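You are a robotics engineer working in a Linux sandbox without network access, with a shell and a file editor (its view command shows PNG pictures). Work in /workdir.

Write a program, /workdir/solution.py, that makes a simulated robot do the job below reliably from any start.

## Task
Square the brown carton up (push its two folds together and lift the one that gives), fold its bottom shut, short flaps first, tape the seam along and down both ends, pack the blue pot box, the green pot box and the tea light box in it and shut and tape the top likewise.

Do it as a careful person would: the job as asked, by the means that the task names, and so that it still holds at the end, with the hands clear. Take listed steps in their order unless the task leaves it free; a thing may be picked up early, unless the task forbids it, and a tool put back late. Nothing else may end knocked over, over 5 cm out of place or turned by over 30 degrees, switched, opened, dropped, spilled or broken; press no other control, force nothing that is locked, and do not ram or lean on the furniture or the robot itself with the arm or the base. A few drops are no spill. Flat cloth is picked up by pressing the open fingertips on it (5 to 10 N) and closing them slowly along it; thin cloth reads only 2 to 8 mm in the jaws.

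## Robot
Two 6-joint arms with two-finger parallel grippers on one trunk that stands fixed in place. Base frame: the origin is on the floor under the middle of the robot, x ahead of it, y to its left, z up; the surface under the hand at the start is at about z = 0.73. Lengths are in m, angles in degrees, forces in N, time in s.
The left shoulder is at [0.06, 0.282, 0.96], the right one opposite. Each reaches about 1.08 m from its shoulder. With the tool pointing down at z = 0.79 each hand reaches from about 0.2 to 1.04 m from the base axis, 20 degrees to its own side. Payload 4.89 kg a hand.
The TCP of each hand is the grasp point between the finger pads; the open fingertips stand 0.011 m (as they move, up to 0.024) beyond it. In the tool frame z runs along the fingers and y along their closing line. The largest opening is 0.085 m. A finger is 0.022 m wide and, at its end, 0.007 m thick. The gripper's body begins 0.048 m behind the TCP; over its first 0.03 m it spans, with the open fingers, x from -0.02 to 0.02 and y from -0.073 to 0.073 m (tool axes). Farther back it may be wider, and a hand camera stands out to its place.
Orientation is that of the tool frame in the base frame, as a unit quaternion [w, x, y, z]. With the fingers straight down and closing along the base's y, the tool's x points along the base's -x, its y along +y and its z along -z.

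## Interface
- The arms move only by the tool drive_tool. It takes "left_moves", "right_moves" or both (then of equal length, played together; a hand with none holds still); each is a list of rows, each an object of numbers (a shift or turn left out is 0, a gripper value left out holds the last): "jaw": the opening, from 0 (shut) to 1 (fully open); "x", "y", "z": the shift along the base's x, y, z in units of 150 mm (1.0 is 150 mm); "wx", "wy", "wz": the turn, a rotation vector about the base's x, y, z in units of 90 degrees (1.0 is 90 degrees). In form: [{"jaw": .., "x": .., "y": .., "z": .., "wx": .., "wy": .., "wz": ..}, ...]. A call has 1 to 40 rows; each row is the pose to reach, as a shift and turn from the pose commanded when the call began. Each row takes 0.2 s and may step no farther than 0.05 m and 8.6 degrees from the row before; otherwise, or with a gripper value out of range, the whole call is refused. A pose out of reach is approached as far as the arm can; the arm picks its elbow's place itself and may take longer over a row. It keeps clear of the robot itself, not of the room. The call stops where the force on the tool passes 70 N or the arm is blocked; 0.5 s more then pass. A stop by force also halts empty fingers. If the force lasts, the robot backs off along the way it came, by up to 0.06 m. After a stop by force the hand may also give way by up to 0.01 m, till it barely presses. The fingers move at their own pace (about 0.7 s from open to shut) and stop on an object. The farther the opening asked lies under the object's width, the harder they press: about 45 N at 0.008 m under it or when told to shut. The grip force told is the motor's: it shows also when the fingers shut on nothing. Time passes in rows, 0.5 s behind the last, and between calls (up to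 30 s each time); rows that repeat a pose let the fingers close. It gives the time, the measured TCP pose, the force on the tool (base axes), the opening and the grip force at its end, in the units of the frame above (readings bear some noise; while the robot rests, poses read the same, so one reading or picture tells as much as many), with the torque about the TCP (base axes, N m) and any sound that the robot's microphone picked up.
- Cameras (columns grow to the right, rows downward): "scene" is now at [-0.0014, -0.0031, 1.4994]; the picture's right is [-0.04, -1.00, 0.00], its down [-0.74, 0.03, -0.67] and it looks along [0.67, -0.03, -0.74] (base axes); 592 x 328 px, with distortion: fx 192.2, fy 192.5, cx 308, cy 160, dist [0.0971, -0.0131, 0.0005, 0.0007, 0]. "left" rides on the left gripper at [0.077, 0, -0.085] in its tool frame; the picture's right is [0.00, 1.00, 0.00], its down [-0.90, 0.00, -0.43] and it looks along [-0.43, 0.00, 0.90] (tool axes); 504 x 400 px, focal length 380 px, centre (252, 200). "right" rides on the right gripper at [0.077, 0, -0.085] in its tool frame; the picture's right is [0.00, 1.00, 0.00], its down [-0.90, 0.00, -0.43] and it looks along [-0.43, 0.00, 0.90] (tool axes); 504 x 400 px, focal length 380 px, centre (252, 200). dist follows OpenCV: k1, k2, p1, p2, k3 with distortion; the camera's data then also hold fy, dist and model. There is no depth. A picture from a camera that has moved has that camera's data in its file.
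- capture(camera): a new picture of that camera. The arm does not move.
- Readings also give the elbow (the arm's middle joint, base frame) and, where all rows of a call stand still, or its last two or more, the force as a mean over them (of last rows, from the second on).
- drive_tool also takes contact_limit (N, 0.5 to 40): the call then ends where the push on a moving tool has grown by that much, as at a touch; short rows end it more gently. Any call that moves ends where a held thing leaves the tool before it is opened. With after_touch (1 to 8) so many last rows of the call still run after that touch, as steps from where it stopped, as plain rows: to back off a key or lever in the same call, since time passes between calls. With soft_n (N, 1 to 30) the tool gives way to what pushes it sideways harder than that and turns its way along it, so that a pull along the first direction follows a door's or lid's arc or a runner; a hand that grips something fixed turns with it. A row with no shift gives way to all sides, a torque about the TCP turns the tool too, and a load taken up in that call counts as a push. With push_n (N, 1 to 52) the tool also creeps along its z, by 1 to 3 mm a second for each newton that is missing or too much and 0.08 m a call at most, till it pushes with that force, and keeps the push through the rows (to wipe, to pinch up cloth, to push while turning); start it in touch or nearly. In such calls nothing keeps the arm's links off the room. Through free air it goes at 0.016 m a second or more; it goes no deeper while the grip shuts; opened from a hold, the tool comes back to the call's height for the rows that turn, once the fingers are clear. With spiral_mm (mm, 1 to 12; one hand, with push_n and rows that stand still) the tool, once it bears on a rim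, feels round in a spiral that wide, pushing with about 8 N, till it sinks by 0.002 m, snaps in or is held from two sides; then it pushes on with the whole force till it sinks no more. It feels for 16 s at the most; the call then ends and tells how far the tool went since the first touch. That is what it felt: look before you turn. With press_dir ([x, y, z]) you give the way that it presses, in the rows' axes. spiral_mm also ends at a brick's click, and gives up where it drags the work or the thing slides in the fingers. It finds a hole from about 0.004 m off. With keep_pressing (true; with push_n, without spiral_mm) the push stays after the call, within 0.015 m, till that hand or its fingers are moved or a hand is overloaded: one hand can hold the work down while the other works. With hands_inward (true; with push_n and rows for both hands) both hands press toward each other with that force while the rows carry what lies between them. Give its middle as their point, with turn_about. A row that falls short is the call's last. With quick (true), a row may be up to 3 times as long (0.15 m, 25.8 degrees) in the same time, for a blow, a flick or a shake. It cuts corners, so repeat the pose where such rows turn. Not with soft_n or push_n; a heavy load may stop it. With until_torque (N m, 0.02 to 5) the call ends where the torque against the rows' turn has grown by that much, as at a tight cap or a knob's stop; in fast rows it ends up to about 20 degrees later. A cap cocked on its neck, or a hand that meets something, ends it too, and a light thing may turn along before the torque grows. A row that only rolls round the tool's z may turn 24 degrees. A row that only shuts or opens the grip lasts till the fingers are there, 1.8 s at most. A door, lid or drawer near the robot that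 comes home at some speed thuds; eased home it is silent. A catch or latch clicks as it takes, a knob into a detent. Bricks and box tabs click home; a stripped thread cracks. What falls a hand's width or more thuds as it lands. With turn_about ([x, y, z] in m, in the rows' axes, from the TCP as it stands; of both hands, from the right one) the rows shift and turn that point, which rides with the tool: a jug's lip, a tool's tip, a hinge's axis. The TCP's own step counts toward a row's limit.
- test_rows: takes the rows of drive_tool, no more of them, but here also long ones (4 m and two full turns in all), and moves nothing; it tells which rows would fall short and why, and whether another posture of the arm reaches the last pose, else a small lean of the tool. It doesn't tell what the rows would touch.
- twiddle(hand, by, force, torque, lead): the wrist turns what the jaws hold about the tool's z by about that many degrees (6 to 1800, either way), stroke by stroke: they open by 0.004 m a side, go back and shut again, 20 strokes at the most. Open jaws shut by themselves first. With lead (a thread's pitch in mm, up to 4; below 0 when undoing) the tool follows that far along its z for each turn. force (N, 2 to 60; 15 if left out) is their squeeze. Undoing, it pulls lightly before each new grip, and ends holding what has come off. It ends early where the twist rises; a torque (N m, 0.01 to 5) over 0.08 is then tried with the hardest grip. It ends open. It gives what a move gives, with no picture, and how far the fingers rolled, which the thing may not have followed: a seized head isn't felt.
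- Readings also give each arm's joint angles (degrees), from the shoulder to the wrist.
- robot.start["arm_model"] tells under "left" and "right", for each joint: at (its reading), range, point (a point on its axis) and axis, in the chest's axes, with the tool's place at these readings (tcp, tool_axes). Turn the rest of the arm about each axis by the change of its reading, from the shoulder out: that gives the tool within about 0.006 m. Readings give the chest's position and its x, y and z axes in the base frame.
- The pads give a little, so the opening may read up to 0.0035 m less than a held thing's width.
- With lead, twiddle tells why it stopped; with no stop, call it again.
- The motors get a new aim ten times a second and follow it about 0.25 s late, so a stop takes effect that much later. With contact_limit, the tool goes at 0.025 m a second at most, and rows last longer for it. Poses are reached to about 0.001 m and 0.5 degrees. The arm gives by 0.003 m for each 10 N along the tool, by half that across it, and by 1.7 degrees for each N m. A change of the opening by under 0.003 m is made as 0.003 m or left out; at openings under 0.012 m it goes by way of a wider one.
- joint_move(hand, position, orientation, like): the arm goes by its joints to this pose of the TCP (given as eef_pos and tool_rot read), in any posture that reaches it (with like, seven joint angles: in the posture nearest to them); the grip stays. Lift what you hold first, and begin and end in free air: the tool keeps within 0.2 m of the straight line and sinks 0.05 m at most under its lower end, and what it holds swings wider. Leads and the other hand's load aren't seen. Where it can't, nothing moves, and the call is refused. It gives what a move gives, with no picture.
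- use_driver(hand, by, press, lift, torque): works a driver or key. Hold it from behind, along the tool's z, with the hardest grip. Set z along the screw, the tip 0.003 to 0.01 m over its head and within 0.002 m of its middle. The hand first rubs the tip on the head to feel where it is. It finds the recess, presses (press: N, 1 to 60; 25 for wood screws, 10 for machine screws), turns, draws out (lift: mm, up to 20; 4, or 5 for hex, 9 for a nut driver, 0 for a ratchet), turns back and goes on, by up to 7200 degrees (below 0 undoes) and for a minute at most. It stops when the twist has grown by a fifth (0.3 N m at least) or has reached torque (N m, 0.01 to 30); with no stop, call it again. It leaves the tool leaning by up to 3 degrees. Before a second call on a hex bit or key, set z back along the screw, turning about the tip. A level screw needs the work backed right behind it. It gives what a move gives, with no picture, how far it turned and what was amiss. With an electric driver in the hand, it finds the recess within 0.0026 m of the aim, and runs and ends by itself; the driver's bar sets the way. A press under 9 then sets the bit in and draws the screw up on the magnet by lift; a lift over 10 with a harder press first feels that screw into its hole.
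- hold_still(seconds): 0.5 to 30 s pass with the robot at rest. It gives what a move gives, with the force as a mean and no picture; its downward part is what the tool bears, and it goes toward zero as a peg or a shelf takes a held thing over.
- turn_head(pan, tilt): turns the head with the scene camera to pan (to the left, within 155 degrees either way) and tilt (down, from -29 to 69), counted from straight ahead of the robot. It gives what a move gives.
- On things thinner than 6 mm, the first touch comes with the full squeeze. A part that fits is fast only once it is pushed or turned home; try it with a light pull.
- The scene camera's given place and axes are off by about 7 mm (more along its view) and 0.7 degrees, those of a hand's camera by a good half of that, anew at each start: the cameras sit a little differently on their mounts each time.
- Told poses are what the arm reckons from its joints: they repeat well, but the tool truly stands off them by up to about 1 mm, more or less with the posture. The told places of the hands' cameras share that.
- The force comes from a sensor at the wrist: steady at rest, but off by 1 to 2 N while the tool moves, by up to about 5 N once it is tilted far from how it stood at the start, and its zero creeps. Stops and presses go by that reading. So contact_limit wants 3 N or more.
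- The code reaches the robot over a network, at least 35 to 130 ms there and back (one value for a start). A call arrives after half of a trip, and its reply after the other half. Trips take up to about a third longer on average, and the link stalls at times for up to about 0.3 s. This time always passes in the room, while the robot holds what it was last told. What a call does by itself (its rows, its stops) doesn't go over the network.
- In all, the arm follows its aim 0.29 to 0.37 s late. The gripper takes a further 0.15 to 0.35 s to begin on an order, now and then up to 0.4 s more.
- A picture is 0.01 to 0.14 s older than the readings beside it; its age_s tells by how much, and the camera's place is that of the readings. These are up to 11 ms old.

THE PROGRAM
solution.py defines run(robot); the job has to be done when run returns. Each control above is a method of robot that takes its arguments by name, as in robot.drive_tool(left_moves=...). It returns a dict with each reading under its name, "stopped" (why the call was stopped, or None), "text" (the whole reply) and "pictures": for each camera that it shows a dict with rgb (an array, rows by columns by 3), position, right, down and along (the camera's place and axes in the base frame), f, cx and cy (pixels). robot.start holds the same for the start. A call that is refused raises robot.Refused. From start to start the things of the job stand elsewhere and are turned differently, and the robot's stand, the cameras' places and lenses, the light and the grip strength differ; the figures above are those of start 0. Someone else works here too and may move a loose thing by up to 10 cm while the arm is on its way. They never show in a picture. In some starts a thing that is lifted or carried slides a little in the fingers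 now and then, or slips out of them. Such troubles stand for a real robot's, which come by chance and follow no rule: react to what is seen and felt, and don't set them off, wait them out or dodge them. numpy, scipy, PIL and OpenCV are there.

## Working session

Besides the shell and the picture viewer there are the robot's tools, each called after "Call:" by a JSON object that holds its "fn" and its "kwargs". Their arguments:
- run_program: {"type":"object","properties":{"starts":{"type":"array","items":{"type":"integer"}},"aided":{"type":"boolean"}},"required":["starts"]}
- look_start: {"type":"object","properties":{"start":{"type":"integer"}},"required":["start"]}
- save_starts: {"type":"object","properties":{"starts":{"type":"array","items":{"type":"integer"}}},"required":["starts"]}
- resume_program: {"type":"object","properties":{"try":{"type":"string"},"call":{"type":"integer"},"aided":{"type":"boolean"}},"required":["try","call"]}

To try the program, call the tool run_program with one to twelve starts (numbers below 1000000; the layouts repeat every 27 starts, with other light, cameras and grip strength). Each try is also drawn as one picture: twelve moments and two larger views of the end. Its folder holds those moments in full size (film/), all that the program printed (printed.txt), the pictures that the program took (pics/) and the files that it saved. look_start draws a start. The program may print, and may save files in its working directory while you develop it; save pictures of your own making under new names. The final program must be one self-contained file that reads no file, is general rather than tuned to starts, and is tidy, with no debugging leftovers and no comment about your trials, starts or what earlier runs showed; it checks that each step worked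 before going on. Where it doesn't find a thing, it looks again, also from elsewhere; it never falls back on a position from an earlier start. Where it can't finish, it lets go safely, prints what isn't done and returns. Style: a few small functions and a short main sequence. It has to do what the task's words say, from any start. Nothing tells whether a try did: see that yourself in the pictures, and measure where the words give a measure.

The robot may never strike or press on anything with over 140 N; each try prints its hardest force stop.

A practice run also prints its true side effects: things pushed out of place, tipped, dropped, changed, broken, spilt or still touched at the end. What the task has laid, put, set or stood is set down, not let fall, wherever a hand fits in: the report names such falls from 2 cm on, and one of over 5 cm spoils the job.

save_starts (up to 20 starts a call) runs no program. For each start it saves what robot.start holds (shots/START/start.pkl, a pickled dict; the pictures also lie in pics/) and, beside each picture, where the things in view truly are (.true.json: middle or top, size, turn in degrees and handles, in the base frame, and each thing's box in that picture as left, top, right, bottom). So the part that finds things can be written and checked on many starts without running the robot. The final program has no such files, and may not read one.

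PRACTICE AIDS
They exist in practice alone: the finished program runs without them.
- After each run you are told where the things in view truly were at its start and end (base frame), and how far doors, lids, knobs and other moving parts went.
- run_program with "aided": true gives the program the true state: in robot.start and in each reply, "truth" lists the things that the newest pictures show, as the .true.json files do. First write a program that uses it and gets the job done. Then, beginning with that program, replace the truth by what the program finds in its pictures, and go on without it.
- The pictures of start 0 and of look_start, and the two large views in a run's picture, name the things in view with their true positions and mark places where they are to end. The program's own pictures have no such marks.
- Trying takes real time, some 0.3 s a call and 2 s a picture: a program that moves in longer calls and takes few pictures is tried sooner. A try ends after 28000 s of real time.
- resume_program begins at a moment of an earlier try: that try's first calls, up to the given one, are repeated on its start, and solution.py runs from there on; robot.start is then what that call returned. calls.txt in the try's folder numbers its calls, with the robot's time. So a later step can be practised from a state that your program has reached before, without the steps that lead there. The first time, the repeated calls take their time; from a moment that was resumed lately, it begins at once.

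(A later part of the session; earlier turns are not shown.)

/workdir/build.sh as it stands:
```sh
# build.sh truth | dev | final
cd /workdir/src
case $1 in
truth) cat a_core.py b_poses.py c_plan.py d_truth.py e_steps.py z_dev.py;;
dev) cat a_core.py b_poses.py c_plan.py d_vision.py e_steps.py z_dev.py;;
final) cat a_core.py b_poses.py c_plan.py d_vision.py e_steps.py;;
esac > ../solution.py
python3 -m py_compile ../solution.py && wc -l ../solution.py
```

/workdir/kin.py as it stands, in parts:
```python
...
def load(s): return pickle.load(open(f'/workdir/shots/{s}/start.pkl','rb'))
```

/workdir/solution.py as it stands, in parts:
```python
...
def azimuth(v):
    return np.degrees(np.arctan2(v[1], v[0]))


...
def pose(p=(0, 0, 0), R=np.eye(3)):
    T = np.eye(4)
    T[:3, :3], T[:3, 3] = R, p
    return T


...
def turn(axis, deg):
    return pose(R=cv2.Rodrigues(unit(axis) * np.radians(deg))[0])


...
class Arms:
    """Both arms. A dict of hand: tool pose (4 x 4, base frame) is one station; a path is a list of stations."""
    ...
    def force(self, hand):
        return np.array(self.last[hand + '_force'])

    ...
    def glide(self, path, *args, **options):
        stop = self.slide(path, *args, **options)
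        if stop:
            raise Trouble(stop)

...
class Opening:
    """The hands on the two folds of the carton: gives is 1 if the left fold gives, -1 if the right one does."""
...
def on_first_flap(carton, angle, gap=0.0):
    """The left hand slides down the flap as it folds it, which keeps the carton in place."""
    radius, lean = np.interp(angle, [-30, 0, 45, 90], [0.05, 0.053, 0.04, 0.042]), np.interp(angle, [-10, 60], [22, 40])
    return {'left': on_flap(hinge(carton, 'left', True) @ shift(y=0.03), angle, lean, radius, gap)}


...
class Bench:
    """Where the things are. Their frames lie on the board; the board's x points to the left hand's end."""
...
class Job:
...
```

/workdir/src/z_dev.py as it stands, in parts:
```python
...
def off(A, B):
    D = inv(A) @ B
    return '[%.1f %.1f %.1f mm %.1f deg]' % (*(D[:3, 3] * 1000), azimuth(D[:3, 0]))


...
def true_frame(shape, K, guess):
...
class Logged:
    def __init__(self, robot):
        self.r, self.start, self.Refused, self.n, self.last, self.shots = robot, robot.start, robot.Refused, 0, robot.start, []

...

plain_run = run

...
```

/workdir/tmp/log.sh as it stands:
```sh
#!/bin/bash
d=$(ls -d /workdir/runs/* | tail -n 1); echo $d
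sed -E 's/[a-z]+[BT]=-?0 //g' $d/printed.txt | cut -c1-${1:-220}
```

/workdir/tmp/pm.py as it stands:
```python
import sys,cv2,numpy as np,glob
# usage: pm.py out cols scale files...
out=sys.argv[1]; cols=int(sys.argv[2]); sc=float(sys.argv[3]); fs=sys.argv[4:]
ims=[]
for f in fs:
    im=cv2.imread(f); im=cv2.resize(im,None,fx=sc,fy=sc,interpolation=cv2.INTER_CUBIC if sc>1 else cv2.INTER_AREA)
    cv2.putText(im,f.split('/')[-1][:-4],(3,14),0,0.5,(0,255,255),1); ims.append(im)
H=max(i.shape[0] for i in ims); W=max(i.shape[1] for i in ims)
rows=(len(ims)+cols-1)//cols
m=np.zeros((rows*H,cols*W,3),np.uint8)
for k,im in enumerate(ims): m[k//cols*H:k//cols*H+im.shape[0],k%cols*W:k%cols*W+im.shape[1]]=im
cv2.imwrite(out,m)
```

Call:
{"fn": "run_program", "kwargs": {"starts": [4], "aided": true}}

```text
start 4: the program ran to its end; ended at 140 s after 75 calls; force stops 0; side effects: none; picture: runs/034_start4/film.png
truly, at the start (base frame, m): brown carton middle [0.624, 0.172, 0.744], turned -131.0 degrees; blue pot box middle [0.505, -0.244, 0.763], turned -149.0 degrees; brown carton inside top [0.59, 0.202, 0.815], turned -131.0 degrees; green pot box middle [0.302, 0.008, 0.763], turned 87.0 degrees; tea light box middle [0.371, -0.048, 0.76], turned 59.0 degrees; brown carton right top flap middle [0.575, -0.01, 0.746], turned to -0.0 degrees (shut 90.0, open 0.0); brown carton back top flap middle [0.597, 0.01, 0.753], turned to 0.0 degrees (shut 90.0, open 0.0); brown carton left bottom flap middle [0.581, 0.249, 0.75], turned to 0.0 degrees (shut 90.0, open 0.0); brown carton right wall middle [0.512, 0.044, 0.746], turned to 2.0 degrees (shut 90.0, open 0.0); brown carton front bottom flap middle [0.559, 0.229, 0.744], turned to 0.0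 degrees (shut 90.0, open 0.0); brown carton back wall middle [0.532, 0.067, 0.753], turned to 178.0 degrees (shut 90.0, open 0.0); brown carton left wall middle [0.644, 0.195, 0.75], turned to 2.0 degrees (shut 90.0, open 0.0); red tape gun middle [0.843, 0.333, 0.771], turned -50.0 degrees; carton leaflet middle [0.842, -0.158, 0.863], turned -138.0 degrees; brown carton left top flap middle [0.706, 0.141, 0.75], turned to 0.0 degrees (shut 90.0, open 0.0); brown carton back bottom flap middle [0.467, 0.123, 0.753], turned to 0.0 degrees (shut 90.0, open 0.0)
truly, at the end (base frame, m): brown carton middle [0.535, 0.112, 0.863], turned -123.0 degrees; blue pot box middle [0.505, -0.244, 0.763], turned -149.0 degrees; brown carton inside top [0.596, 0.073, 0.908], turned -123.0 degrees; green pot box middle [0.302, 0.008, 0.763], turned 87.0 degrees; tea light box middle [0.382, -0.101, 0.76], turned -45.0 degrees; brown carton front bottom flap middle [0.536, 0.111, 0.95], turned to 1.2 degrees (shut 90.0, open 0.0); brown carton right bottom flap middle [0.557, 0.011, 0.925], turned to 64.9 degrees (shut 90.0, open 0.0); brown carton back bottom flap middle [0.654, 0.028, 0.95], turned to -1.4 degrees (shut 90.0, open 0.0); brown carton left bottom flap middle [0.631, 0.129, 0.925], turned to 64.7 degrees (shut 90.0, open 0.0); brown carton right wall middle [0.539, -0.015, 0.863], turned to 87.5 degrees (shut 90.0, open 0.0); brown carton front top flap middle [0.535, 0.112, 0.777], turned to -1.3 degrees (shut 90.0, open 0.0); brown carton left wall middle [0.65, 0.156, 0.863], turned to 87.5 degrees (shut 90.0, open 0.0); brown carton back wall middle [0.653, 0.029, 0.863], turned to 92.5 degrees (shut 90.0, open 0.0); brown carton right top flap middle [0.539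, -0.015, 0.781], turned to -0.0 degrees (shut 90.0, open 0.0); brown carton back top flap middle [0.652, 0.029, 0.777], turned to 1.7 degrees (shut 90.0, open 0.0); packing board middle [0.631, 0.116, 0.736], turned -135.0 degrees
truly, parts that move: brown carton right top flap turns from 90 (shut) to 0 (open) degrees: -0 at the start, -0 to -0 on the way, -0 at the end; brown carton back top flap turns from 90 (shut) to 0 (open) degrees: 0 at the start, 0 to 2.9 on the way, 1.7 at the end; brown carton left bottom flap turns from 90 (shut) to 0 (open) degrees: 0 at the start, 0 to 125.1 on the way, 64.7 at the end; brown carton right wall turns from 90 (shut) to 0 (open) degrees: 2 at the start, 2 to 135 on the way, 87.5 at the end; brown carton front bottom flap turns from 90 (shut) to 0 (open) degrees: 0 at the start, -1.5 to 3.2 on the way, 1.2 at the end; brown carton back wall turns from 90 (shut) to 0 (open) degrees: 178 at the start, 45 to 178 on the way, 92.5 at the end; brown carton left wall turns from 90 (shut) to 0 (open) degrees: 2 at the start, 2 to 135 on the way, 87.5 at the end; brown carton left top flap turns from 90 (shut) to 0 (open) degrees: 0 at the start, 0 to 0 on the way, 0 at the end
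  4.5] w0.0000 g14  
 59 t113 fold_short_flaps x11 L p[0.625 0.176 1.062] F[-0.1  1.  -0.2] w0.0000 g19 R p[0.484 0.023 1.062] F[-1.  -0.1 -0.5] w0.0000 g18  
 60 t118 fold_long_flaps>approach>travel x20 L p[0.419 0.181 0.949] F[ 0.4 -0.2  0.3] w0.0000 g19 R p[0.582 0.073 1.02 ] F[0.8 0.4 1.2] w0.0852 g0  
 61 fold_long_flaps>approach>find left  bbf=-1.5 btf=0.4 bw=87.6 fbf=-1.5 ftf=0.4 lbf=63.8 ltf=0.0 lw=92.4 rbf=64.9 rtf=-0.0 rw=92.4
 62 fold_long_flaps>approach>find right  bbf=-1.5 btf=0.4 bw=87.6 fbf=-1.5 ftf=0.4 lbf=63.8 ltf=0.0 lw=92.4 rbf=64.9 rtf=-0.0 rw=92.4
  find half-shut carton off [1.6 0.1 0.0 mm -2.9 deg]
 63 t123 fold_long_flaps x8 R p[0.582 0.073 0.92 ] F[-1.  -0.9  4.4] w0.0852 g0  
 64 t129 fold_long_flaps x15 L p[0.503 0.11  0.943] F[-1.2  1.4  2.1] w0.0000 g19  
 65 t131 fold_long_flaps x5 R p[0.582 0.073 1.031] F[-0.1 -0.5  0.4] w0.0852 g0  
 66 t132 fold_long_flaps>feel x3 L p[0.503 0.109 0.943] F[ 0.7 -0.7  0.7] w0.0000 g19  
 67 t134 fold_long_flaps>feel x3 L p[0.504 0.109 0.94 ] F[ 1.2 -0.9  0.9] w0.0000 g19  
 68 t135 fold_long_flaps>feel x3 L p[0.503 0.109 0.936] F[ 0.9 -0.8  0.6] w0.0000 g20  
 69 t136 fold_long_flaps>feel x3 L p[0.503 0.109 0.934] F[ 1.  -0.8  0.7] w0.0000 g19  
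 70 t138 fold_long_flaps>feel x3 L p[0.504 0.109 0.931] F[ 1.  -0.8  0.8] w0.0000 g20  
 71 t139 fold_long_flaps>feel x3 L p[0.503 0.109 0.928] F[ 0.8 -1.4  0.9] w0.0000 g20  
 72 t140 fold_long_flaps>feel x3 L p[0.504 0.109 0.925] F[ 0.9 -1.   0.6] w0.0000 g19  
Traceback (most recent call last):
  File "solution.py", line 1089, in run
    plain_run(logged)
    ~~~~~~~~~^^^^^^^^
  File "solution.py", line 1001, in run
    step()
    ~~~~^^
  File "solution.py", line 959, in shut_and_tape
    self.fold_long_flaps()
    ~~~~~~~~~~~~~~~~~~~~^^
  File "solution.py", line 856, in fold_long_flaps
    arms.feel(lambda gap: on_first_flap(carton, 90, gap), np.arange(0, -0.02, -0.003), {'left': Z}, 4)
    ~~~~~~~~~^^^^^^^^^^^^^^^^^^^^^^^^^^^^^^^^^^^^^^^^^^^^^^^^^^^^^^^^^^^^^^^^^^^^^^^^^^^^^^^^^^^^^^^^^
  File "solution.py", line 227, in feel
    raise Trouble('nothing was felt where something should be')
<run_path>.Trouble: nothing was felt where something should be

 73  scene  bbf=-1.4 btf=1.7 bw=92.5 fbf=1.2 ftf=-1.3 lbf=64.7 ltf=0.0 lw=87.5 rbf=64.9 rtf=-0.0 rw=87.5
 74  left  bbf=-1.4 btf=1.7 bw=92.5 fbf=1.2 ftf=-1.3 lbf=64.7 lw=87.5 rbf=64.9 rtf=-0.0 rw=87.5
 75  right  bbf=-1.4 btf=1.7 bw=92.5 fbf=1.2 ftf=-1.3 lbf=64.7 lw=87.5 rbf=64.9 rtf=-0.0 rw=87.5
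```

```bash
cd /workdir; bash tmp/log.sh 200 | head -80; python3 tmp/pm.py tmp/m.png 4 0.85 $(ls runs/034_start4/pics/*.png | tail -n 12)
```

```text
/workdir/runs/034_start4
  1 t2 survey>travel x8 L p[0.658 0.21  1.159] F[-1.   0.7 -0.8] w0.0852 g0  
  2 t5 survey>travel x8 R p[ 0.385 -0.049  1.163] F[ 0.4 -0.2  0.5] w0.0852 g0  
  3 survey>survey left  bw=178.0 fbf=0.0 ftf=0.0 lbf=0.0 ltf=0.0 lw=2.0 rw=2.0
  4 survey>survey right  bw=178.0 fbf=0.0 ftf=0.0 lbf=0.0 ltf=0.0 lw=2.0 rbf=-0.0 rw=2.0
  5 survey>survey scene  bw=178.0 fbf=0.0 ftf=0.0 lbf=0.0 ltf=0.0 lw=2.0 rbf=-0.0 rw=2.0
  6 t7 make_room>locate>travel x7 L p[0.601 0.096 0.952] F[-1.   1.3 -0.3] w0.0852 g0  
  7 make_room>locate>find left  bbf=0.0 btf=0.0 bw=178.0 fbf=0.0 ftf=0.0 lbf=0.0 ltf=0.0 lw=2.0 rbf=-0.0 rtf=-0.0 rw=2.0
  find flat carton off [0.0 0.0 0.0 mm -0.0 deg]
  8 t12 make_room>set_aside>pick>rest>travel x13 L p[0.45 0.45 1.05] F[-0.3 -0.1 -0.2] w0.0852 g0  
  9 t14 make_room>set_aside>pick>approach>travel x9 R p[ 0.377 -0.038  0.862] F[0.2 0.4 0.8] w0.0644 g0  
 10 make_room>set_aside>pick>approach>find right  bbf=0.0 btf=0.0 bw=178.0 fbf=0.0 ftf=0.0 lbf=0.0 ltf=0.0 lw=2.0 rbf=-0.0 rtf=-0.0 rw=2.0
  find tea light box off [-0.0 0.0 0.0 mm 0.0 deg]
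 11 t15 make_room>set_aside>pick x3 R p[ 0.377 -0.038  0.817] F[-0.2 -0.5  0.8] w0.0644 g0  
 12 t18 make_room>set_aside>pick x3 R p[ 0.377 -0.038  0.782] F[0.4 0.  0.5] w0.0640 g0  
 13 t20 make_room>set_aside>pick>wait x6 R p[ 0.377 -0.038  0.782] F[ 0.2 -0.1  1.1] w0.0416 g9  
 14 t22 make_room>set_aside>pick x6 R p[ 0.377 -0.038  0.861] F[ 0.   0.1 -0.9] w0.0416 g9  
 15 t25 make_room>set_aside>place>travel x14 R p[ 0.39  -0.11   0.862] F[-0.1  0.3  0.3] w0.0416 g9  
 16 make_room>set_aside>place>held right  bbf=0.0 btf=0.0 bw=178.0 fbf=0.0 ftf=0.0 lbf=0.0 ltf=0.0 lw=2.0 rtf=-0.0 rw=2.0
  held tea light box {'name': 'tea light box', 'centre': [0.382, -0.102, 0.841], 'size': [0.12, 0.042, 0.036], 'yaw': -45.0, 'tilt': 1, 'foot_top_z': [0.822, 0.859]} expected centre [ 0.382 -0.102  0.
 17 t29 make_room>set_aside>place x6 R p[ 0.39 -0.11  0.79] F[-0.5  0.3  0.1] w0.0416 g10  
 18 t31 make_room>set_aside>place>feel x3 R p[ 0.39  -0.11   0.791] F[-0.3  0.5  0.1] w0.0416 g9  
 19 t32 make_room>set_aside>place>feel x3 R p[ 0.39  -0.109  0.788] F[-0.2 -0.3 -0.6] w0.0416 g9  
 20 t33 make_room>set_aside>place>feel x3 R p[ 0.39  -0.11   0.786] F[ 0.  -0.1  0.2] w0.0416 g9  
 21 t34 make_room>set_aside>place>feel x3 R p[ 0.39  -0.11   0.785] F[0.3 0.3 0.4] w0.0416 g9  
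 22 t36 make_room>set_aside>place>feel x3 R p[ 0.39  -0.11   0.783] F[-0.1  0.2  0.2] w0.0416 g9  
 23 t37 make_room>set_aside>place>feel x3 R p[ 0.39  -0.11   0.782] F[-1.4 -0.9  4.6] w0.0416 g9  
 24 t40 make_room>set_aside>place x5 R p[ 0.39  -0.11   0.781] F[-0.6  0.8  1.1] w0.0492 g0  
 25 t41 make_room>set_aside>place x4 R p[ 0.39  -0.11   0.812] F[-0.1  0.7 -0.3] w0.0492 g0  
 26 t42 make_room>set_aside>place x2 R p[ 0.39  -0.109  0.853] F[-0.1  0.4 -0.1] w0.0492 g0  
 27 t46 square_up>approach>travel x17 L p[0.696 0.274 0.84 ] F[ 0.8 -1.2  0.4] w0.0000 g20 R p[ 0.442 -0.018  0.839] F[ 0.1 -0.8  1.1] w0.0000 g18  
 28 square_up>approach>find left  bbf=0.0 btf=0.0 bw=178.0 fbf=0.0 ftf=0.0 lbf=0.0 ltf=0.0 lw=2.0 rtf=-0.0 rw=2.0
 29 square_up>approach>find right  bbf=0.0 btf=0.0 bw=178.0 fbf=0.0 ftf=0.0 lbf=0.0 ltf=0.0 lw=2.0 rbf=-0.0 rtf=-0.0 rw=2.0
  find flat carton off [0.0 0.0 0.0 mm -0.0 deg]
 30 t48 square_up x3 L p[0.696 0.274 0.794] F[ 0.5 -1.   0.9] w0.0000 g19 R p[ 0.442 -0.018  0.794] F[-0.2 -0.6  1.5] w0.0000 g18  
 31 t49 square_up x2 L p[0.696 0.274 0.769] F[ 0.9 -0.9  0.4] w0.0000 g20 R p[ 0.443 -0.018  0.769] F[-0.1 -0.6  1.2] w0.0000 g18  
 32 t51 square_up>feel x3 L p[0.696 0.274 0.769] F[ 0.4 -0.8  0.1] w0.0000 g20 R p[ 0.443 -0.018  0.769] F[-0.2 -0.4  1.2] w0.0000 g18  
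 33 t52 square_up>feel x3 L p[0.689 0.267 0.769] F[ 0.5 -0.9  0.2] w0.0000 g19 R p[ 0.449 -0.011  0.769] F[-0.8 -0.9  0.9] w0.0000 g18  
 34 t53 square_up>feel x3 L p[0.688 0.265 0.77 ] F[2.7 1.4 0.5] w0.0000 g14 R p[ 0.451 -0.009  0.769] F[-2.7 -3.7  1.3] w0.0000 g14  
 35 t54 square_up>feel x3 L p[0.687 0.265 0.771] F[7.5 7.7 1. ] w0.0000 g14 R p[ 0.451 -0.009  0.768] F[-7.8 -9.   2.2] w0.0000 g14  
 36 t56 square_up>feel x3 L p[0.687 0.265 0.772] F[13.6 13.3  1.6] w0.0000 g13 R p[ 0.451 -0.008  0.768] F[-13.  -16.6   3.6] w0.0000 g14  
 37 t57 square_up>feel x3 L p[0.686 0.265 0.773] F[18.4 20.2  2.3] w0.0000 g14 R p[ 0.452 -0.008  0.767] F[-17.1 -21.7   4.1] w0.0000 g14  
 38 t66 square_up x40 L p[0.645 0.215 0.922] F[2.1 0.7 0.1] w0.0000 g14 R p[0.479 0.023 0.875] F[-1.9 -2.3 -0.6] w0.0000 g18  
 39 t69 square_up x12 L p[0.616 0.183 0.943] F[1.8 1.7 2.7] w0.0000 g14 R p[0.498 0.047 0.888] F[-4.  -2.1  2. ] w0.0000 g18  
 40 t70 square_up>feel x3 L p[0.613 0.179 0.946] F[2.2 0.4 1.5] w0.0000 g14 R p[0.501 0.049 0.89 ] F[-2.6 -2.4  0.6] w0.0000 g18  
 41 t72 square_up>feel x3 L p[0.611 0.177 0.946] F[2.  1.5 2.8] w0.0000 g14 R p[0.502 0.051 0.89 ] F[-3.5 -2.8  2.4] w0.0000 g18  
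 42 t73 square_up>feel x3 L p[0.611 0.177 0.947] F[3.6 3.2 3.2] w0.0000 g15 R p[0.502 0.051 0.89 ] F[-6.7 -5.   3.1] w0.0000 g14  
 43 t74 square_up>feel x3 L p[0.61  0.176 0.948] F[7.6 7.1 3.7] w0.0000 g14 R p[0.503 0.051 0.89 ] F[-10.4 -11.6   3. ] w0.0000 g14  
 44 t75 square_up>feel x3 L p[0.61  0.176 0.948] F[9.9 9.4 5.4] w0.0000 g14 R p[0.503 0.052 0.889] F[-12.5 -13.7   1. ] w0.0000 g14  
 45 t80 square_up x18 L p[0.592 0.182 1.015] F[ 4.7 15.5 -0.9] w0.0000 g14 R p[0.542 0.015 1.014] F[ -2.1 -14.4  -1.6] w0.0000 g14  
 46 t83 square_up>feel x11 L p[0.592 0.182 0.89 ] F[ 4.2 16.2  0.1] w0.0000 g14 R p[0.542 0.015 0.889] F[ -1.7 -14.7  -1.9] w0.0000 g15  
 47 t84 square_up>feel x3 L p[0.592 0.182 0.887] F[ 4.7 16.1  0.3] w0.0000 g13 R p[0.543 0.015 0.886] F[ -2.1 -14.1  -1.6] w0.0000 g14  
 48 t85 square_up>feel x3 L p[0.592 0.182 0.884] F[ 4.8 16.   0. ] w0.0000 g14 R p[0.543 0.015 0.883] F[ -2.6 -14.2  -1.4] w0.0000 g13  
 49 t87 square_up>feel x3 L p[0.592 0.182 0.881] F[ 4.6 16.4  0. ] w0.0000 g15 R p[0.542 0.015 0.88 ] F[ -2.7 -14.8  -0.9] w0.0000 g14  
 50 t88 square_up>feel x3 L p[0.592 0.182 0.878] F[ 4.9 16.9 -0.1] w0.0000 g14 R p[0.543 0.016 0.877] F[ -2.7 -15.3  -0.5] w0.0000 g14  
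 51 t89 square_up>feel x3 L p[0.592 0.182 0.876] F[ 4.2 16.   4.8] w0.0000 g14 R p[0.543 0.016 0.876] F[ -2.8 -14.7   5.1] w0.0000 g14  
 52 t94 square_up x19 L p[0.579 0.28  0.877] F[-1.1  1.4  0.3] w0.0000 g19 R p[ 0.573 -0.081  0.876] F[ 3.  -0.2 -1.4] w0.0000 g18  
 53 t98 square_up>locate>travel x15 L p[0.556 0.065 1.128] F[-1.   1.1 -0.9] w0.0852 g0  
 54 square_up>locate>find left  bbf=0.0 btf=0.5 bw=81.9 fbf=0.0 ftf=-0.1 lbf=0.0 lw=98.1 rbf=-0.0 rtf=-0.0 rw=98.1
  find open carton off [-1.3 1.9 0.0 mm 2.6 deg]
 55 t102 fold_short_flaps>approach>travel x18 L p[0.654 0.208 1.028] F[0.2 0.4 0.3] w0.0000 g19 R p[ 0.455 -0.01   1.028] F[-1.4  0.7  0. ] w0.0000 g18  
 56 fold_short_flaps>approach>find left  bbf=0.0 btf=0.5 bw=81.9 fbf=0.0 ftf=-0.1 lbf=0.0 ltf=0.0 lw=98.1 rbf=-0.0 rtf=-0.0 rw=98.1
 57 fold_short_flaps>approach>find right  bbf=0.0 btf=0.5 bw=81.9 fbf=0.0 ftf=-0.1 lbf=0.0 ltf=0.0 lw=98.1 rbf=-0.0 rtf=-0.0 rw=98.1
  find open carton off [0.0 0.0 0.0 mm -0.0 deg]
 58 t110 fold_short_flaps x25 L p[0.597 0.145 0.914] F[-0.8  0.3  4.4] w0.0000 g14 R p[0.512 0.053 0.914] F[-0.1  0.8  4.5] w0.0000 g14  
 59 t113 fold_short_flaps x11 L p[0.625 0.176 1.062] F[-0.1  1.  -0.2] w0.0000 g19 R p[0.484 0.023 1.062] F[-1.  -0.1 -0.5] w0.0000 g18  
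 60 t118 fold_long_flaps>approach>travel x20 L p[0.419 0.181 0.949] F[ 0.4 -0.2  0.3] w0.0000 g19 R p[0.582 0.073 1.02 ] F[0.8 0.4 1.2] w0.0852 g0  
 61 fold_long_flaps>approach>find left  bbf=-1.5 btf=0.4 bw=87.6 fbf=-1.5 ftf=0.4 lbf=63.8 ltf=0.0 lw=92.4 rbf=64.9 rtf=-0.0 rw=92.4
 62 fold_long_flaps>approach>find right  bbf=-1.5 btf=0.4 bw=87.6 fbf=-1.5 ftf=0.4 lbf=63.8 ltf=0.0 lw=92.4 rbf=64.9 rtf=-0.0 rw=92.4
  find half-shut carton off [1.6 0.1 0.0 mm -2.9 deg]
 63 t123 fold_long_flaps x8 R p[0.582 0.073 0.92 ] F[-1.  -0.9  4.4] w0.0852 g0  
 64 t129 fold_long_flaps x15 L p[0.503 0.11  0.943] F[-1.2  1.4  2.1] w0.0000 g19  
 65 t131 fold_long_flaps x5 R p[0.582 0.073 1.031] F[-0.1 -0.5  0.4] w0.0852 g0  
 66 t132 fold_long_flaps>feel x3 L p[0.503 0.109 0.943] F[ 0.7 -0.7  0.7] w0.0000 g19  
 67 t134 fold_long_flaps>feel x3 L p[0.504 0.109 0.94 ] F[ 1.2 -0.9  0.9] w0.0000 g19  
 68 t135 fold_long_flaps>feel x3 L p[0.503 0.109 0.936] F[ 0.9 -0.8  0.6] w0.0000 g20  
 69 t136 fold_long_flaps>feel x3 L p[0.503 0.109 0.934] F[ 1.  -0.8  0.7] w0.0000 g19  
 70 t138 fold_long_flaps>feel x3 L p[0.504 0.109 0.931] F[ 1.  -0.8  0.8] w0.0000 g20  
 71 t139 fold_long_flaps>feel x3 L p[0.503 0.109 0.928] F[ 0.8 -1.4  0.9] w0.0000 g20  
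 72 t140 fold_long_flaps>feel x3 L p[0.504 0.109 0.925] F[ 0.9 -1.   0.6] w0.0000 g19  
```

View /workdir/tmp/m.png

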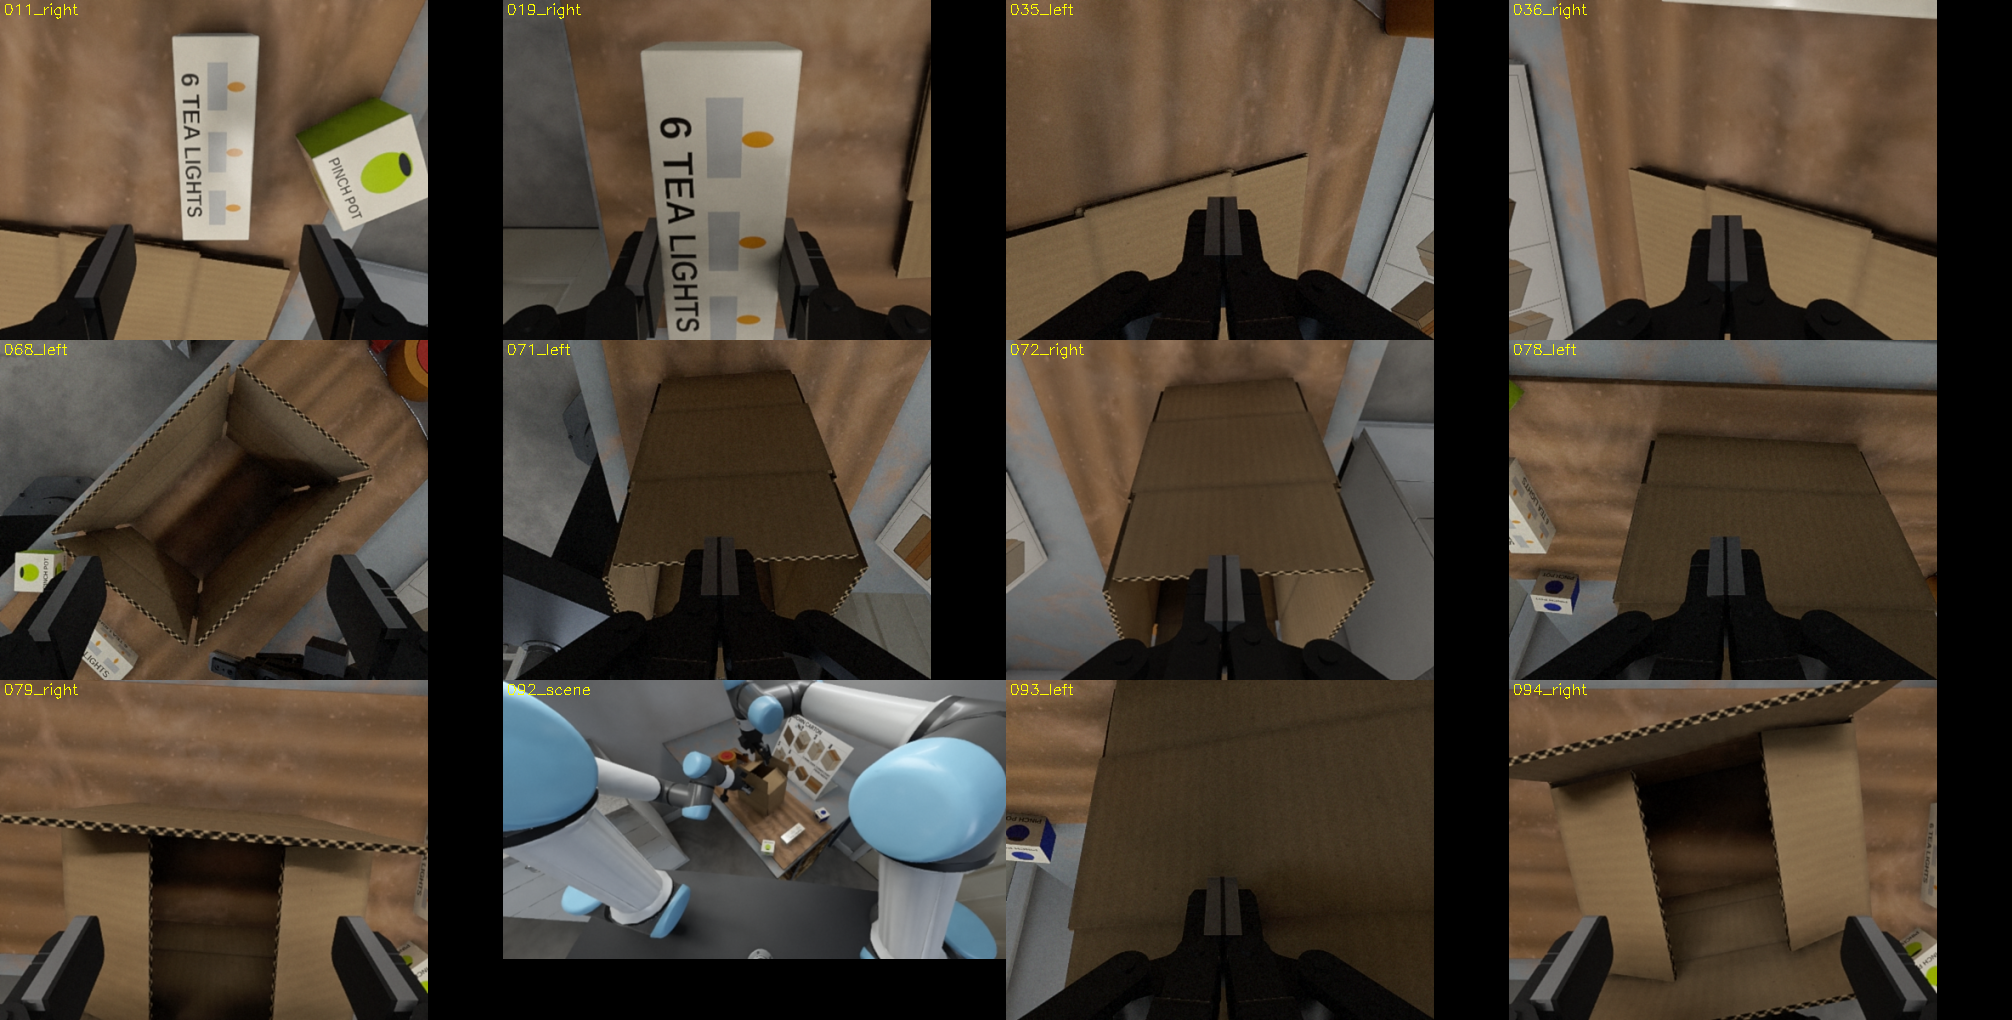

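```bash
cd /workdir; sed -n '1,6p;60,66p' runs/034_start4/calls.txt | cut -c1-150; tail -n 45 runs/032_start4/solution.py
```

```text
1 2.3 s drive_tool
2 4.7 s drive_tool
3 4.7 s capture
4 4.8 s capture
5 4.8 s capture
6 7.0 s drive_tool
60 118.0 s drive_tool
61 118.1 s capture
62 118.1 s capture
63 123.0 s drive_tool
64 129.4 s drive_tool
65 131.1 s drive_tool
66 132.4 s drive_tool
import sys; sys.path.insert(0,'/workdir')
from dev import *
def run(robot):
    a=Arms(robot); K=pose([0.5955,0.129,0.8492])@turn(Z,45); L=long_hinges(K); S=short_hinges(K); A,B=L['left']@shift(y=0.03),L['right']
    U=lambda p,out=0,up=0: {h:L[h]@shift(out,0,up)@finger(np.eye(4),p,20,0.05,max(0,0.025*sind(-p-20))) for h in HANDS}
    a.swing(seq([U(-50,0.035,0.12)]),jaw=0); a.swing(seq([U(-50,0.035)])); a.glide(seq([U(p) for p in range(-50,1,10)])); fs(a,'unsplay0'); state(a)
    a.glide(seq([U(p) for p in (5,10)])); fs(a,'unsplay'); state(a)
    a.glide(seq([U(p) for p in range(0,-31,-10)]+[U(-30,0.01,0.12)])); state(a)
    P=lambda p,g=0,up=0: {h:shift(z=up)@finger(S[h],p,np.interp(p,[90,130],[20,10]),0.045,g) for h in HANDS}
    a.swing(seq([P(0,0.025,0.12)]),jaw=0); a.swing(seq([P(0,0.025)])); a.glide(seq([P(p) for p in range(0,134,7)])); fs(a,'short'); state(a)
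    a.glide(seq([P(p) for p in range(120,29,-15)]+[P(30,0.01,0.08)])); state(a)
    span=lambda g: finger(B,90,-15,0.03,g,spread=True)
    FA=lambda p,g=0: finger(A,p,40,np.interp(p,[-30,0,45,90],[0.05,0.053,0.04,0.042]),g)
    a.swing({'right':[span(0.11)],'left':[shift(z=0.1)@FA(-30,0.02)]},jaw={'right':1}); a.swing({'right':[span(0.05)],'left':[FA(-30,0.02)]}); fs(a,'free')
    a.glide({'right':[span(-0.012)]*2},step=0.015); fs(a,'span',['right']); state(a)
    for e in (0,20,40,60,90):
        a.glide({'left':[FA(p) for p in (e-20,e-10,e)]}); fs(a,'A%d'%e); state(a)
    a.glide({'right':[span(0.12)]}); state(a)
    for k in range(1,8):
        a.glide({'left':[FA(90,-0.003*k)]*2}); fs(a,'pressA',['left'])
        if a.force('left')[2]>10: break
    state(a)
    FB=lambda p,g=0: holding(B,0.05,p,np.interp(p,[0,60],[0.04,0.045]),g)
    a.swing({'right':[shift(z=0.09)@FB(-30,0.02)]}); a.swing({'right':[FB(-30,0.02)]}); fs(a,'B-'); state(a)
    for e in (0,40,80):
        a.glide({'right':[FB(p) for p in range(e-30,e+1,10)]}); fs(a,'B%d'%e); state(a)
    a.glide({'right':[holding(B,0.05,90,0.05,0.004),holding(B,0.05,90,0.064,gap=0.004)]},step=0.01); fs(a,'hop'); state(a)
    for k in range(8):
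        a.glide({'right':[holding(B,0.05,90,0.064,gap=-0.003*k)]*2}); fs(a,'press',['right'])
        if a.force('right')[2]>15: break
    a.glide({'left':[shift(z=0.02)@finger(A,90,40),shift(z=0.08)@finger(A,0,40,gap=0.03)]}); fs(a,'left off'); state(a,('scene','left','right'))
```

```bash
cd /workdir; python3 - <<'EOF'
s=open('src/z_dev.py').read()
a=s.index('plain_run = run')
s=s[:a]+'''plain_run, STATES = run, []


def recorded(name):
    plain = getattr(Job, name)

    def step(job, *args):
        state = {k: v for k, v in vars(job).items() if k not in ('arms', 'eyes')}
        eyes = {k: v for k, v in vars(job.eyes).items() if k not in ('robot', 'arms')}
        state = dict(state, bench=job.bench and vars(job.bench), opening=vars(state['opening']) if state.get('opening') else None)
        STATES.append((job.arms.robot.n, name, args, pickle.dumps((state, eyes, job.arms.aim))))
        return plain(job, *args)
    setattr(Job, name, step)


for _name in ('make_room', 'square_up', 'fold_short_flaps', 'fold_long_flaps', 'take_gun', 'run_tape', 'return_gun', 'turn_over',
              'spread_long_flaps', 'pack', 'raise_long_flaps'):
    recorded(_name)


def restored(robot, blob):
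    state, eyes, aim = pickle.loads(blob)
    job = Job(robot)
    vars(job).update(state)
    vars(job.eyes).update(eyes)
    job.bench = Bench(None, None)
    vars(job.bench).update(state['bench'])
    job.opening = state['opening'] and Opening(**state['opening'])
    return job


def run(robot):
    logged = Logged(robot)
    try:
        plain_run(logged)
    except Exception:
        print(traceback.format_exc())
        for c in ('scene', 'left', 'right'):
            logged.capture(camera=c)
    pickle.dump(logged.shots, open('shots.pkl', 'wb'))
    pickle.dump(STATES, open('states.pkl', 'wb'))
'''
s=s.replace("robot, robot.start, robot.Refused, 0, robot.start, []","robot, robot.start, robot.Refused, globals().get('FIRST', 0), robot.start, []")
open('src/z_dev.py','w').write(s)
EOF
cat > tmp/resume.py <<'EOF'
"""resume.py truth|dev RUN method occurrence < code   (code runs with job, arms, robot)"""
import sys,glob,pickle,subprocess,base64,textwrap
mode,run,name,k=sys.argv[1:5]; d=glob.glob('/workdir/runs/%03d_*'%int(run))[0]
S=pickle.load(open(d+'/states.pkl','rb')); n,_,args,blob=[s for s in S if s[1]==name][int(k)]
calls=[l.split() for l in open(d+'/calls.txt')]
while calls[n-1][3]=='capture': n-=1
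subprocess.run(['bash','/workdir/build.sh',mode])
open('/workdir/solution.py','a').write('\n\nimport base64\nFIRST=%d\ndef plain_run(robot):\n    job=restored(robot,base64.b64decode(%r)); arms=job.arms\n'%(n,base64.b64encode(blob))+textwrap.indent(sys.stdin.read(),'    '))
print('try',d.split('/')[-1],'call',n)
EOF
bash build.sh truth; cat >> solution.py <<'EOF'
FIRST=63
def plain_run(robot):
    arms=Arms(robot); K={}
    for c in ('left','right'): K.update({x['name']:x for x in robot.capture(camera=c)['truth']})
    carton=true_frame('open carton',K,pose([0.555,0.099,0.9175])@turn(Z,45)); print(carton[:3,3],azimuth(carton[:3,0]))
    for a in range(-30,91,10):
        arms.glide([on_first_flap(carton,a)]*2)
        if a>=0:
            K={x['name']:x for x in robot.capture(camera='right')['truth']}; f=true_frame('c',K,carton); print(a,f is not None and off(carton,f),arms.force('right'))
EOF
```

```text
1123 ../solution.py
```

Call:
{"fn": "resume_program", "kwargs": {"try": "034_start4", "call": 63, "aided": true}}

```text
start 4: the program ran to its end; ended at 138 s after 25 calls; force stops 0; side effects: carton left bottom is still touched; carton right bottom is still touched; carton front bottom is still touched; picture: runs/035_start4/film.png
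truly, at the start (base frame, m): brown carton middle [0.624, 0.172, 0.744], turned -131.0 degrees; blue pot box middle [0.505, -0.244, 0.763], turned -149.0 degrees; brown carton inside top [0.59, 0.202, 0.815], turned -131.0 degrees; green pot box middle [0.302, 0.008, 0.763], turned 87.0 degrees; tea light box middle [0.371, -0.048, 0.76], turned 59.0 degrees; brown carton right top flap middle [0.575, -0.01, 0.746], turned to -0.0 degrees (shut 90.0, open 0.0); brown carton back top flap middle [0.597, 0.01, 0.753], turned to 0.0 degrees (shut 90.0, open 0.0); brown carton left bottom flap middle [0.581, 0.249, 0.75], turned to 0.0 degrees (shut 90.0, open 0.0); brown carton right wall middle [0.512, 0.044, 0.746], turned to 2.0 degrees (shut 90.0, open 0.0); brown carton front bottom flap middle [0.559, 0.229, 0.744], turned to 0.0 degrees (shut 90.0, open 0.0); brown carton back wall middle [0.532, 0.067, 0.753], turned to 178.0 degrees (shut 90.0, open 0.0); brown carton left wall middle [0.644, 0.195, 0.75], turned to 2.0 degrees (shut 90.0, open 0.0); red tape gun middle [0.843, 0.333, 0.771], turned -50.0 degrees; carton leaflet middle [0.842, -0.158, 0.863], turned -138.0 degrees; brown carton left top flap middle [0.706, 0.141, 0.75], turned to 0.0 degrees (shut 90.0, open 0.0); brown carton back bottom flap middle [0.467, 0.123, 0.753], turned to 0.0 degrees (shut 90.0, open 0.0)
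truly, at the end (base frame, m): brown carton middle [0.535, 0.114, 0.863], turned -124.0 degrees; blue pot box middle [0.505, -0.244, 0.763], turned -149.0 degrees; brown carton inside top [0.594, 0.074, 0.908], turned -124.0 degrees; green pot box middle [0.302, 0.008, 0.763], turned 87.0 degrees; tea light box middle [0.382, -0.102, 0.76], turned -45.0 degrees; brown carton front bottom flap middle [0.536, 0.112, 0.95], turned to 3.2 degrees (shut 90.0, open 0.0); brown carton right bottom flap middle [0.557, 0.015, 0.906], turned to 96.5 degrees (shut 90.0, open 0.0); brown carton left bottom flap middle [0.628, 0.127, 0.907], turned to 95.4 degrees (shut 90.0, open 0.0); brown carton back bottom flap middle [0.651, 0.028, 0.95], turned to -1.4 degrees (shut 90.0, open 0.0); brown carton back wall middle [0.65, 0.028, 0.863], turned to 92.8 degrees (shut 90.0, open 0.0); brown carton right wall middle [0.536, -0.014, 0.863], turned to 87.2 degrees (shut 90.0, open 0.0); brown carton left wall middle [0.649, 0.156, 0.863], turned to 87.2 degrees (shut 90.0, open 0.0); brown carton front top flap middle [0.534, 0.114, 0.777], turned to -1.6 degrees (shut 90.0, open 0.0); brown carton back top flap middle [0.649, 0.03, 0.777], turned to 3.1 degrees (shut 90.0, open 0.0); brown carton right top flap middle [0.536, -0.014, 0.781], turned to -0.0 degrees (shut 90.0, open 0.0); brown carton left top flap middle [0.649, 0.156, 0.781], turned to 0.0 degrees (shut 90.0, open 0.0)
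truly, parts that move: brown carton right top flap turns from 90 (shut) to 0 (open) degrees: -0 at the start, -0 to -0 on the way, -0 at the end; brown carton back top flap turns from 90 (shut) to 0 (open) degrees: 0 at the start, 0 to 3.4 on the way, 3.1 at the end; brown carton left bottom flap turns from 90 (shut) to 0 (open) degrees: 0 at the start, 0 to 125.1 on the way, 95.4 at the end; brown carton right wall turns from 90 (shut) to 0 (open) degrees: 2 at the start, 2 to 135 on the way, 87.2 at the end; brown carton front bottom flap turns from 90 (shut) to 0 (open) degrees: 0 at the start, -1.5 to 7.4 on the way, 3.2 at the end; brown carton back wall turns from 90 (shut) to 0 (open) degrees: 178 at the start, 45 to 178 on the way, 92.8 at the end; brown carton left wall turns from 90 (shut) to 0 (open) degrees: 2 at the start, 2 to 135 on the way, 87.2 at the end; brown carton left top flap turns from 90 (shut) to 0 (open) degrees: 0 at the start, 0 to 0 on the way, 0 at the end
f=-1.4 ftf=0.4 lbf=95.6 ltf=0.0 lw=92.4 rbf=95.9 rtf=-0.0 rw=92.4
[0.555 0.1   0.917] 44.82659229993973
 66 t125  x4 L p[0.453 0.161 0.973] F[ 0.  -0.2  0.2] w0.0000 g20  
 67 t126  x2 L p[0.457 0.157 0.979] F[ 0.7 -0.1 -0.1] w0.0000 g19  
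 68 t127  x2 L p[0.463 0.151 0.986] F[0.6 0.  0.2] w0.0000 g20  
 69 t128  x2 L p[0.468 0.145 0.989] F[ 0.   0.2 -0.2] w0.0000 g20  
 70  right  bbf=-1.5 btf=0.6 bw=87.6 fbf=0.2 ftf=0.4 lbf=95.8 ltf=0.0 lw=92.4 rbf=96.1 rtf=-0.0 rw=92.4
0 [-0.0 0.0 0.0 mm -0.0 deg] [-0.3 -0.9  4.1]
 71 t129  x2 L p[0.474 0.138 0.988] F[-1.1  1.   1.4] w0.0000 g14  
 72  right  bbf=-1.5 btf=1.8 bw=88.6 fbf=6.6 ftf=0.4 lbf=96.1 ltf=0.0 lw=91.4 rbf=96.5 rtf=-0.0 rw=91.4
10 [0.0 -2.8 0.0 mm 0.4 deg] [ 1.5 -0.4  3.6]
 73 t130  x2 L p[0.48  0.132 0.984] F[-1.2  1.5  1.8] w0.0000 g20  
 74  right  bbf=-1.5 btf=2.4 bw=92.1 fbf=6.5 ftf=0.4 lbf=96.1 ltf=0.0 lw=87.9 rbf=96.6 rtf=-0.0 rw=87.9
20 [0.0 -10.6 0.0 mm 2.5 deg] [ 0.8 -1.4  3.4]
 75 t131  x2 L p[0.486 0.127 0.978] F[-1.3  1.6  3. ] w0.0000 g20  
 76  right  bbf=-1.4 btf=3.3 bw=92.8 fbf=7.4 ftf=0.0 lbf=95.7 ltf=0.0 lw=87.2 rbf=96.3 rtf=-0.0 rw=87.2
30 [0.4 -17.3 0.0 mm 4.0 deg] [ 1.3 -0.9  3.9]
 77 t132  x2 L p[0.49  0.123 0.97 ] F[-2.4  0.7  2.6] w0.0000 g20  
 78  right  bbf=-1.4 btf=3.3 bw=92.8 fbf=7.4 ftf=-0.3 lbf=95.6 ltf=0.0 lw=87.2 rbf=96.3 rtf=-0.0 rw=87.2
40 [1.3 -24.9 0.0 mm 5.5 deg] [ 1.6 -0.7  4. ]
 79 t134  x2 L p[0.494 0.119 0.964] F[-1.6  1.7  3.1] w0.0000 g20  
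 80  right  bbf=-1.4 btf=3.4 bw=92.8 fbf=6.6 ftf=-0.7 lbf=95.5 ltf=0.0 lw=87.2 rbf=96.4 rtf=-0.0 rw=87.2
50 [2.9 -31.5 0.0 mm 7.1 deg] [ 1.3 -1.5  3.6]
 81 t135  x2 L p[0.496 0.116 0.959] F[-1.6  1.6  2.6] w0.0000 g19  
 82  right  bbf=-1.4 btf=3.2 bw=92.8 fbf=5.6 ftf=-0.9 lbf=95.5 ltf=0.0 lw=87.2 rbf=96.5 rtf=-0.0 rw=87.2
60 [3.5 -36.2 0.0 mm 8.2 deg] [ 1.3 -1.6  3.9]
 83 t136  x2 L p[0.499 0.114 0.954] F[-1.   0.8  2.3] w0.0000 g19  
 84  right  bbf=-1.4 btf=3.0 bw=92.8 fbf=4.8 ftf=-1.3 lbf=95.4 ltf=0.0 lw=87.2 rbf=96.4 rtf=-0.0 rw=87.2
70 [4.4 -39.9 0.0 mm 9.0 deg] [ 1.4 -1.7  3.8]
 85 t137  x2 L p[0.501 0.112 0.95 ] F[-2.   1.1  2.9] w0.0000 g19  
 86  right  bbf=-1.4 btf=3.3 bw=92.8 fbf=4.2 ftf=-1.3 lbf=95.4 ltf=0.0 lw=87.2 rbf=96.5 rtf=-0.0 rw=87.2
80 [5.1 -43.1 0.0 mm 9.4 deg] [ 1.3 -1.8  3.5]
 87 t138  x2 L p[0.503 0.11  0.944] F[-1.2  1.2  2.4] w0.0000 g19  
 88  right  bbf=-1.4 btf=3.1 bw=92.8 fbf=3.2 ftf=-1.6 lbf=95.4 ltf=0.0 lw=87.2 rbf=96.5 rtf=-0.0 rw=87.2
90 [6.0 -46.5 0.0 mm 10.0 deg] [ 1.1 -1.6  3.7]
```

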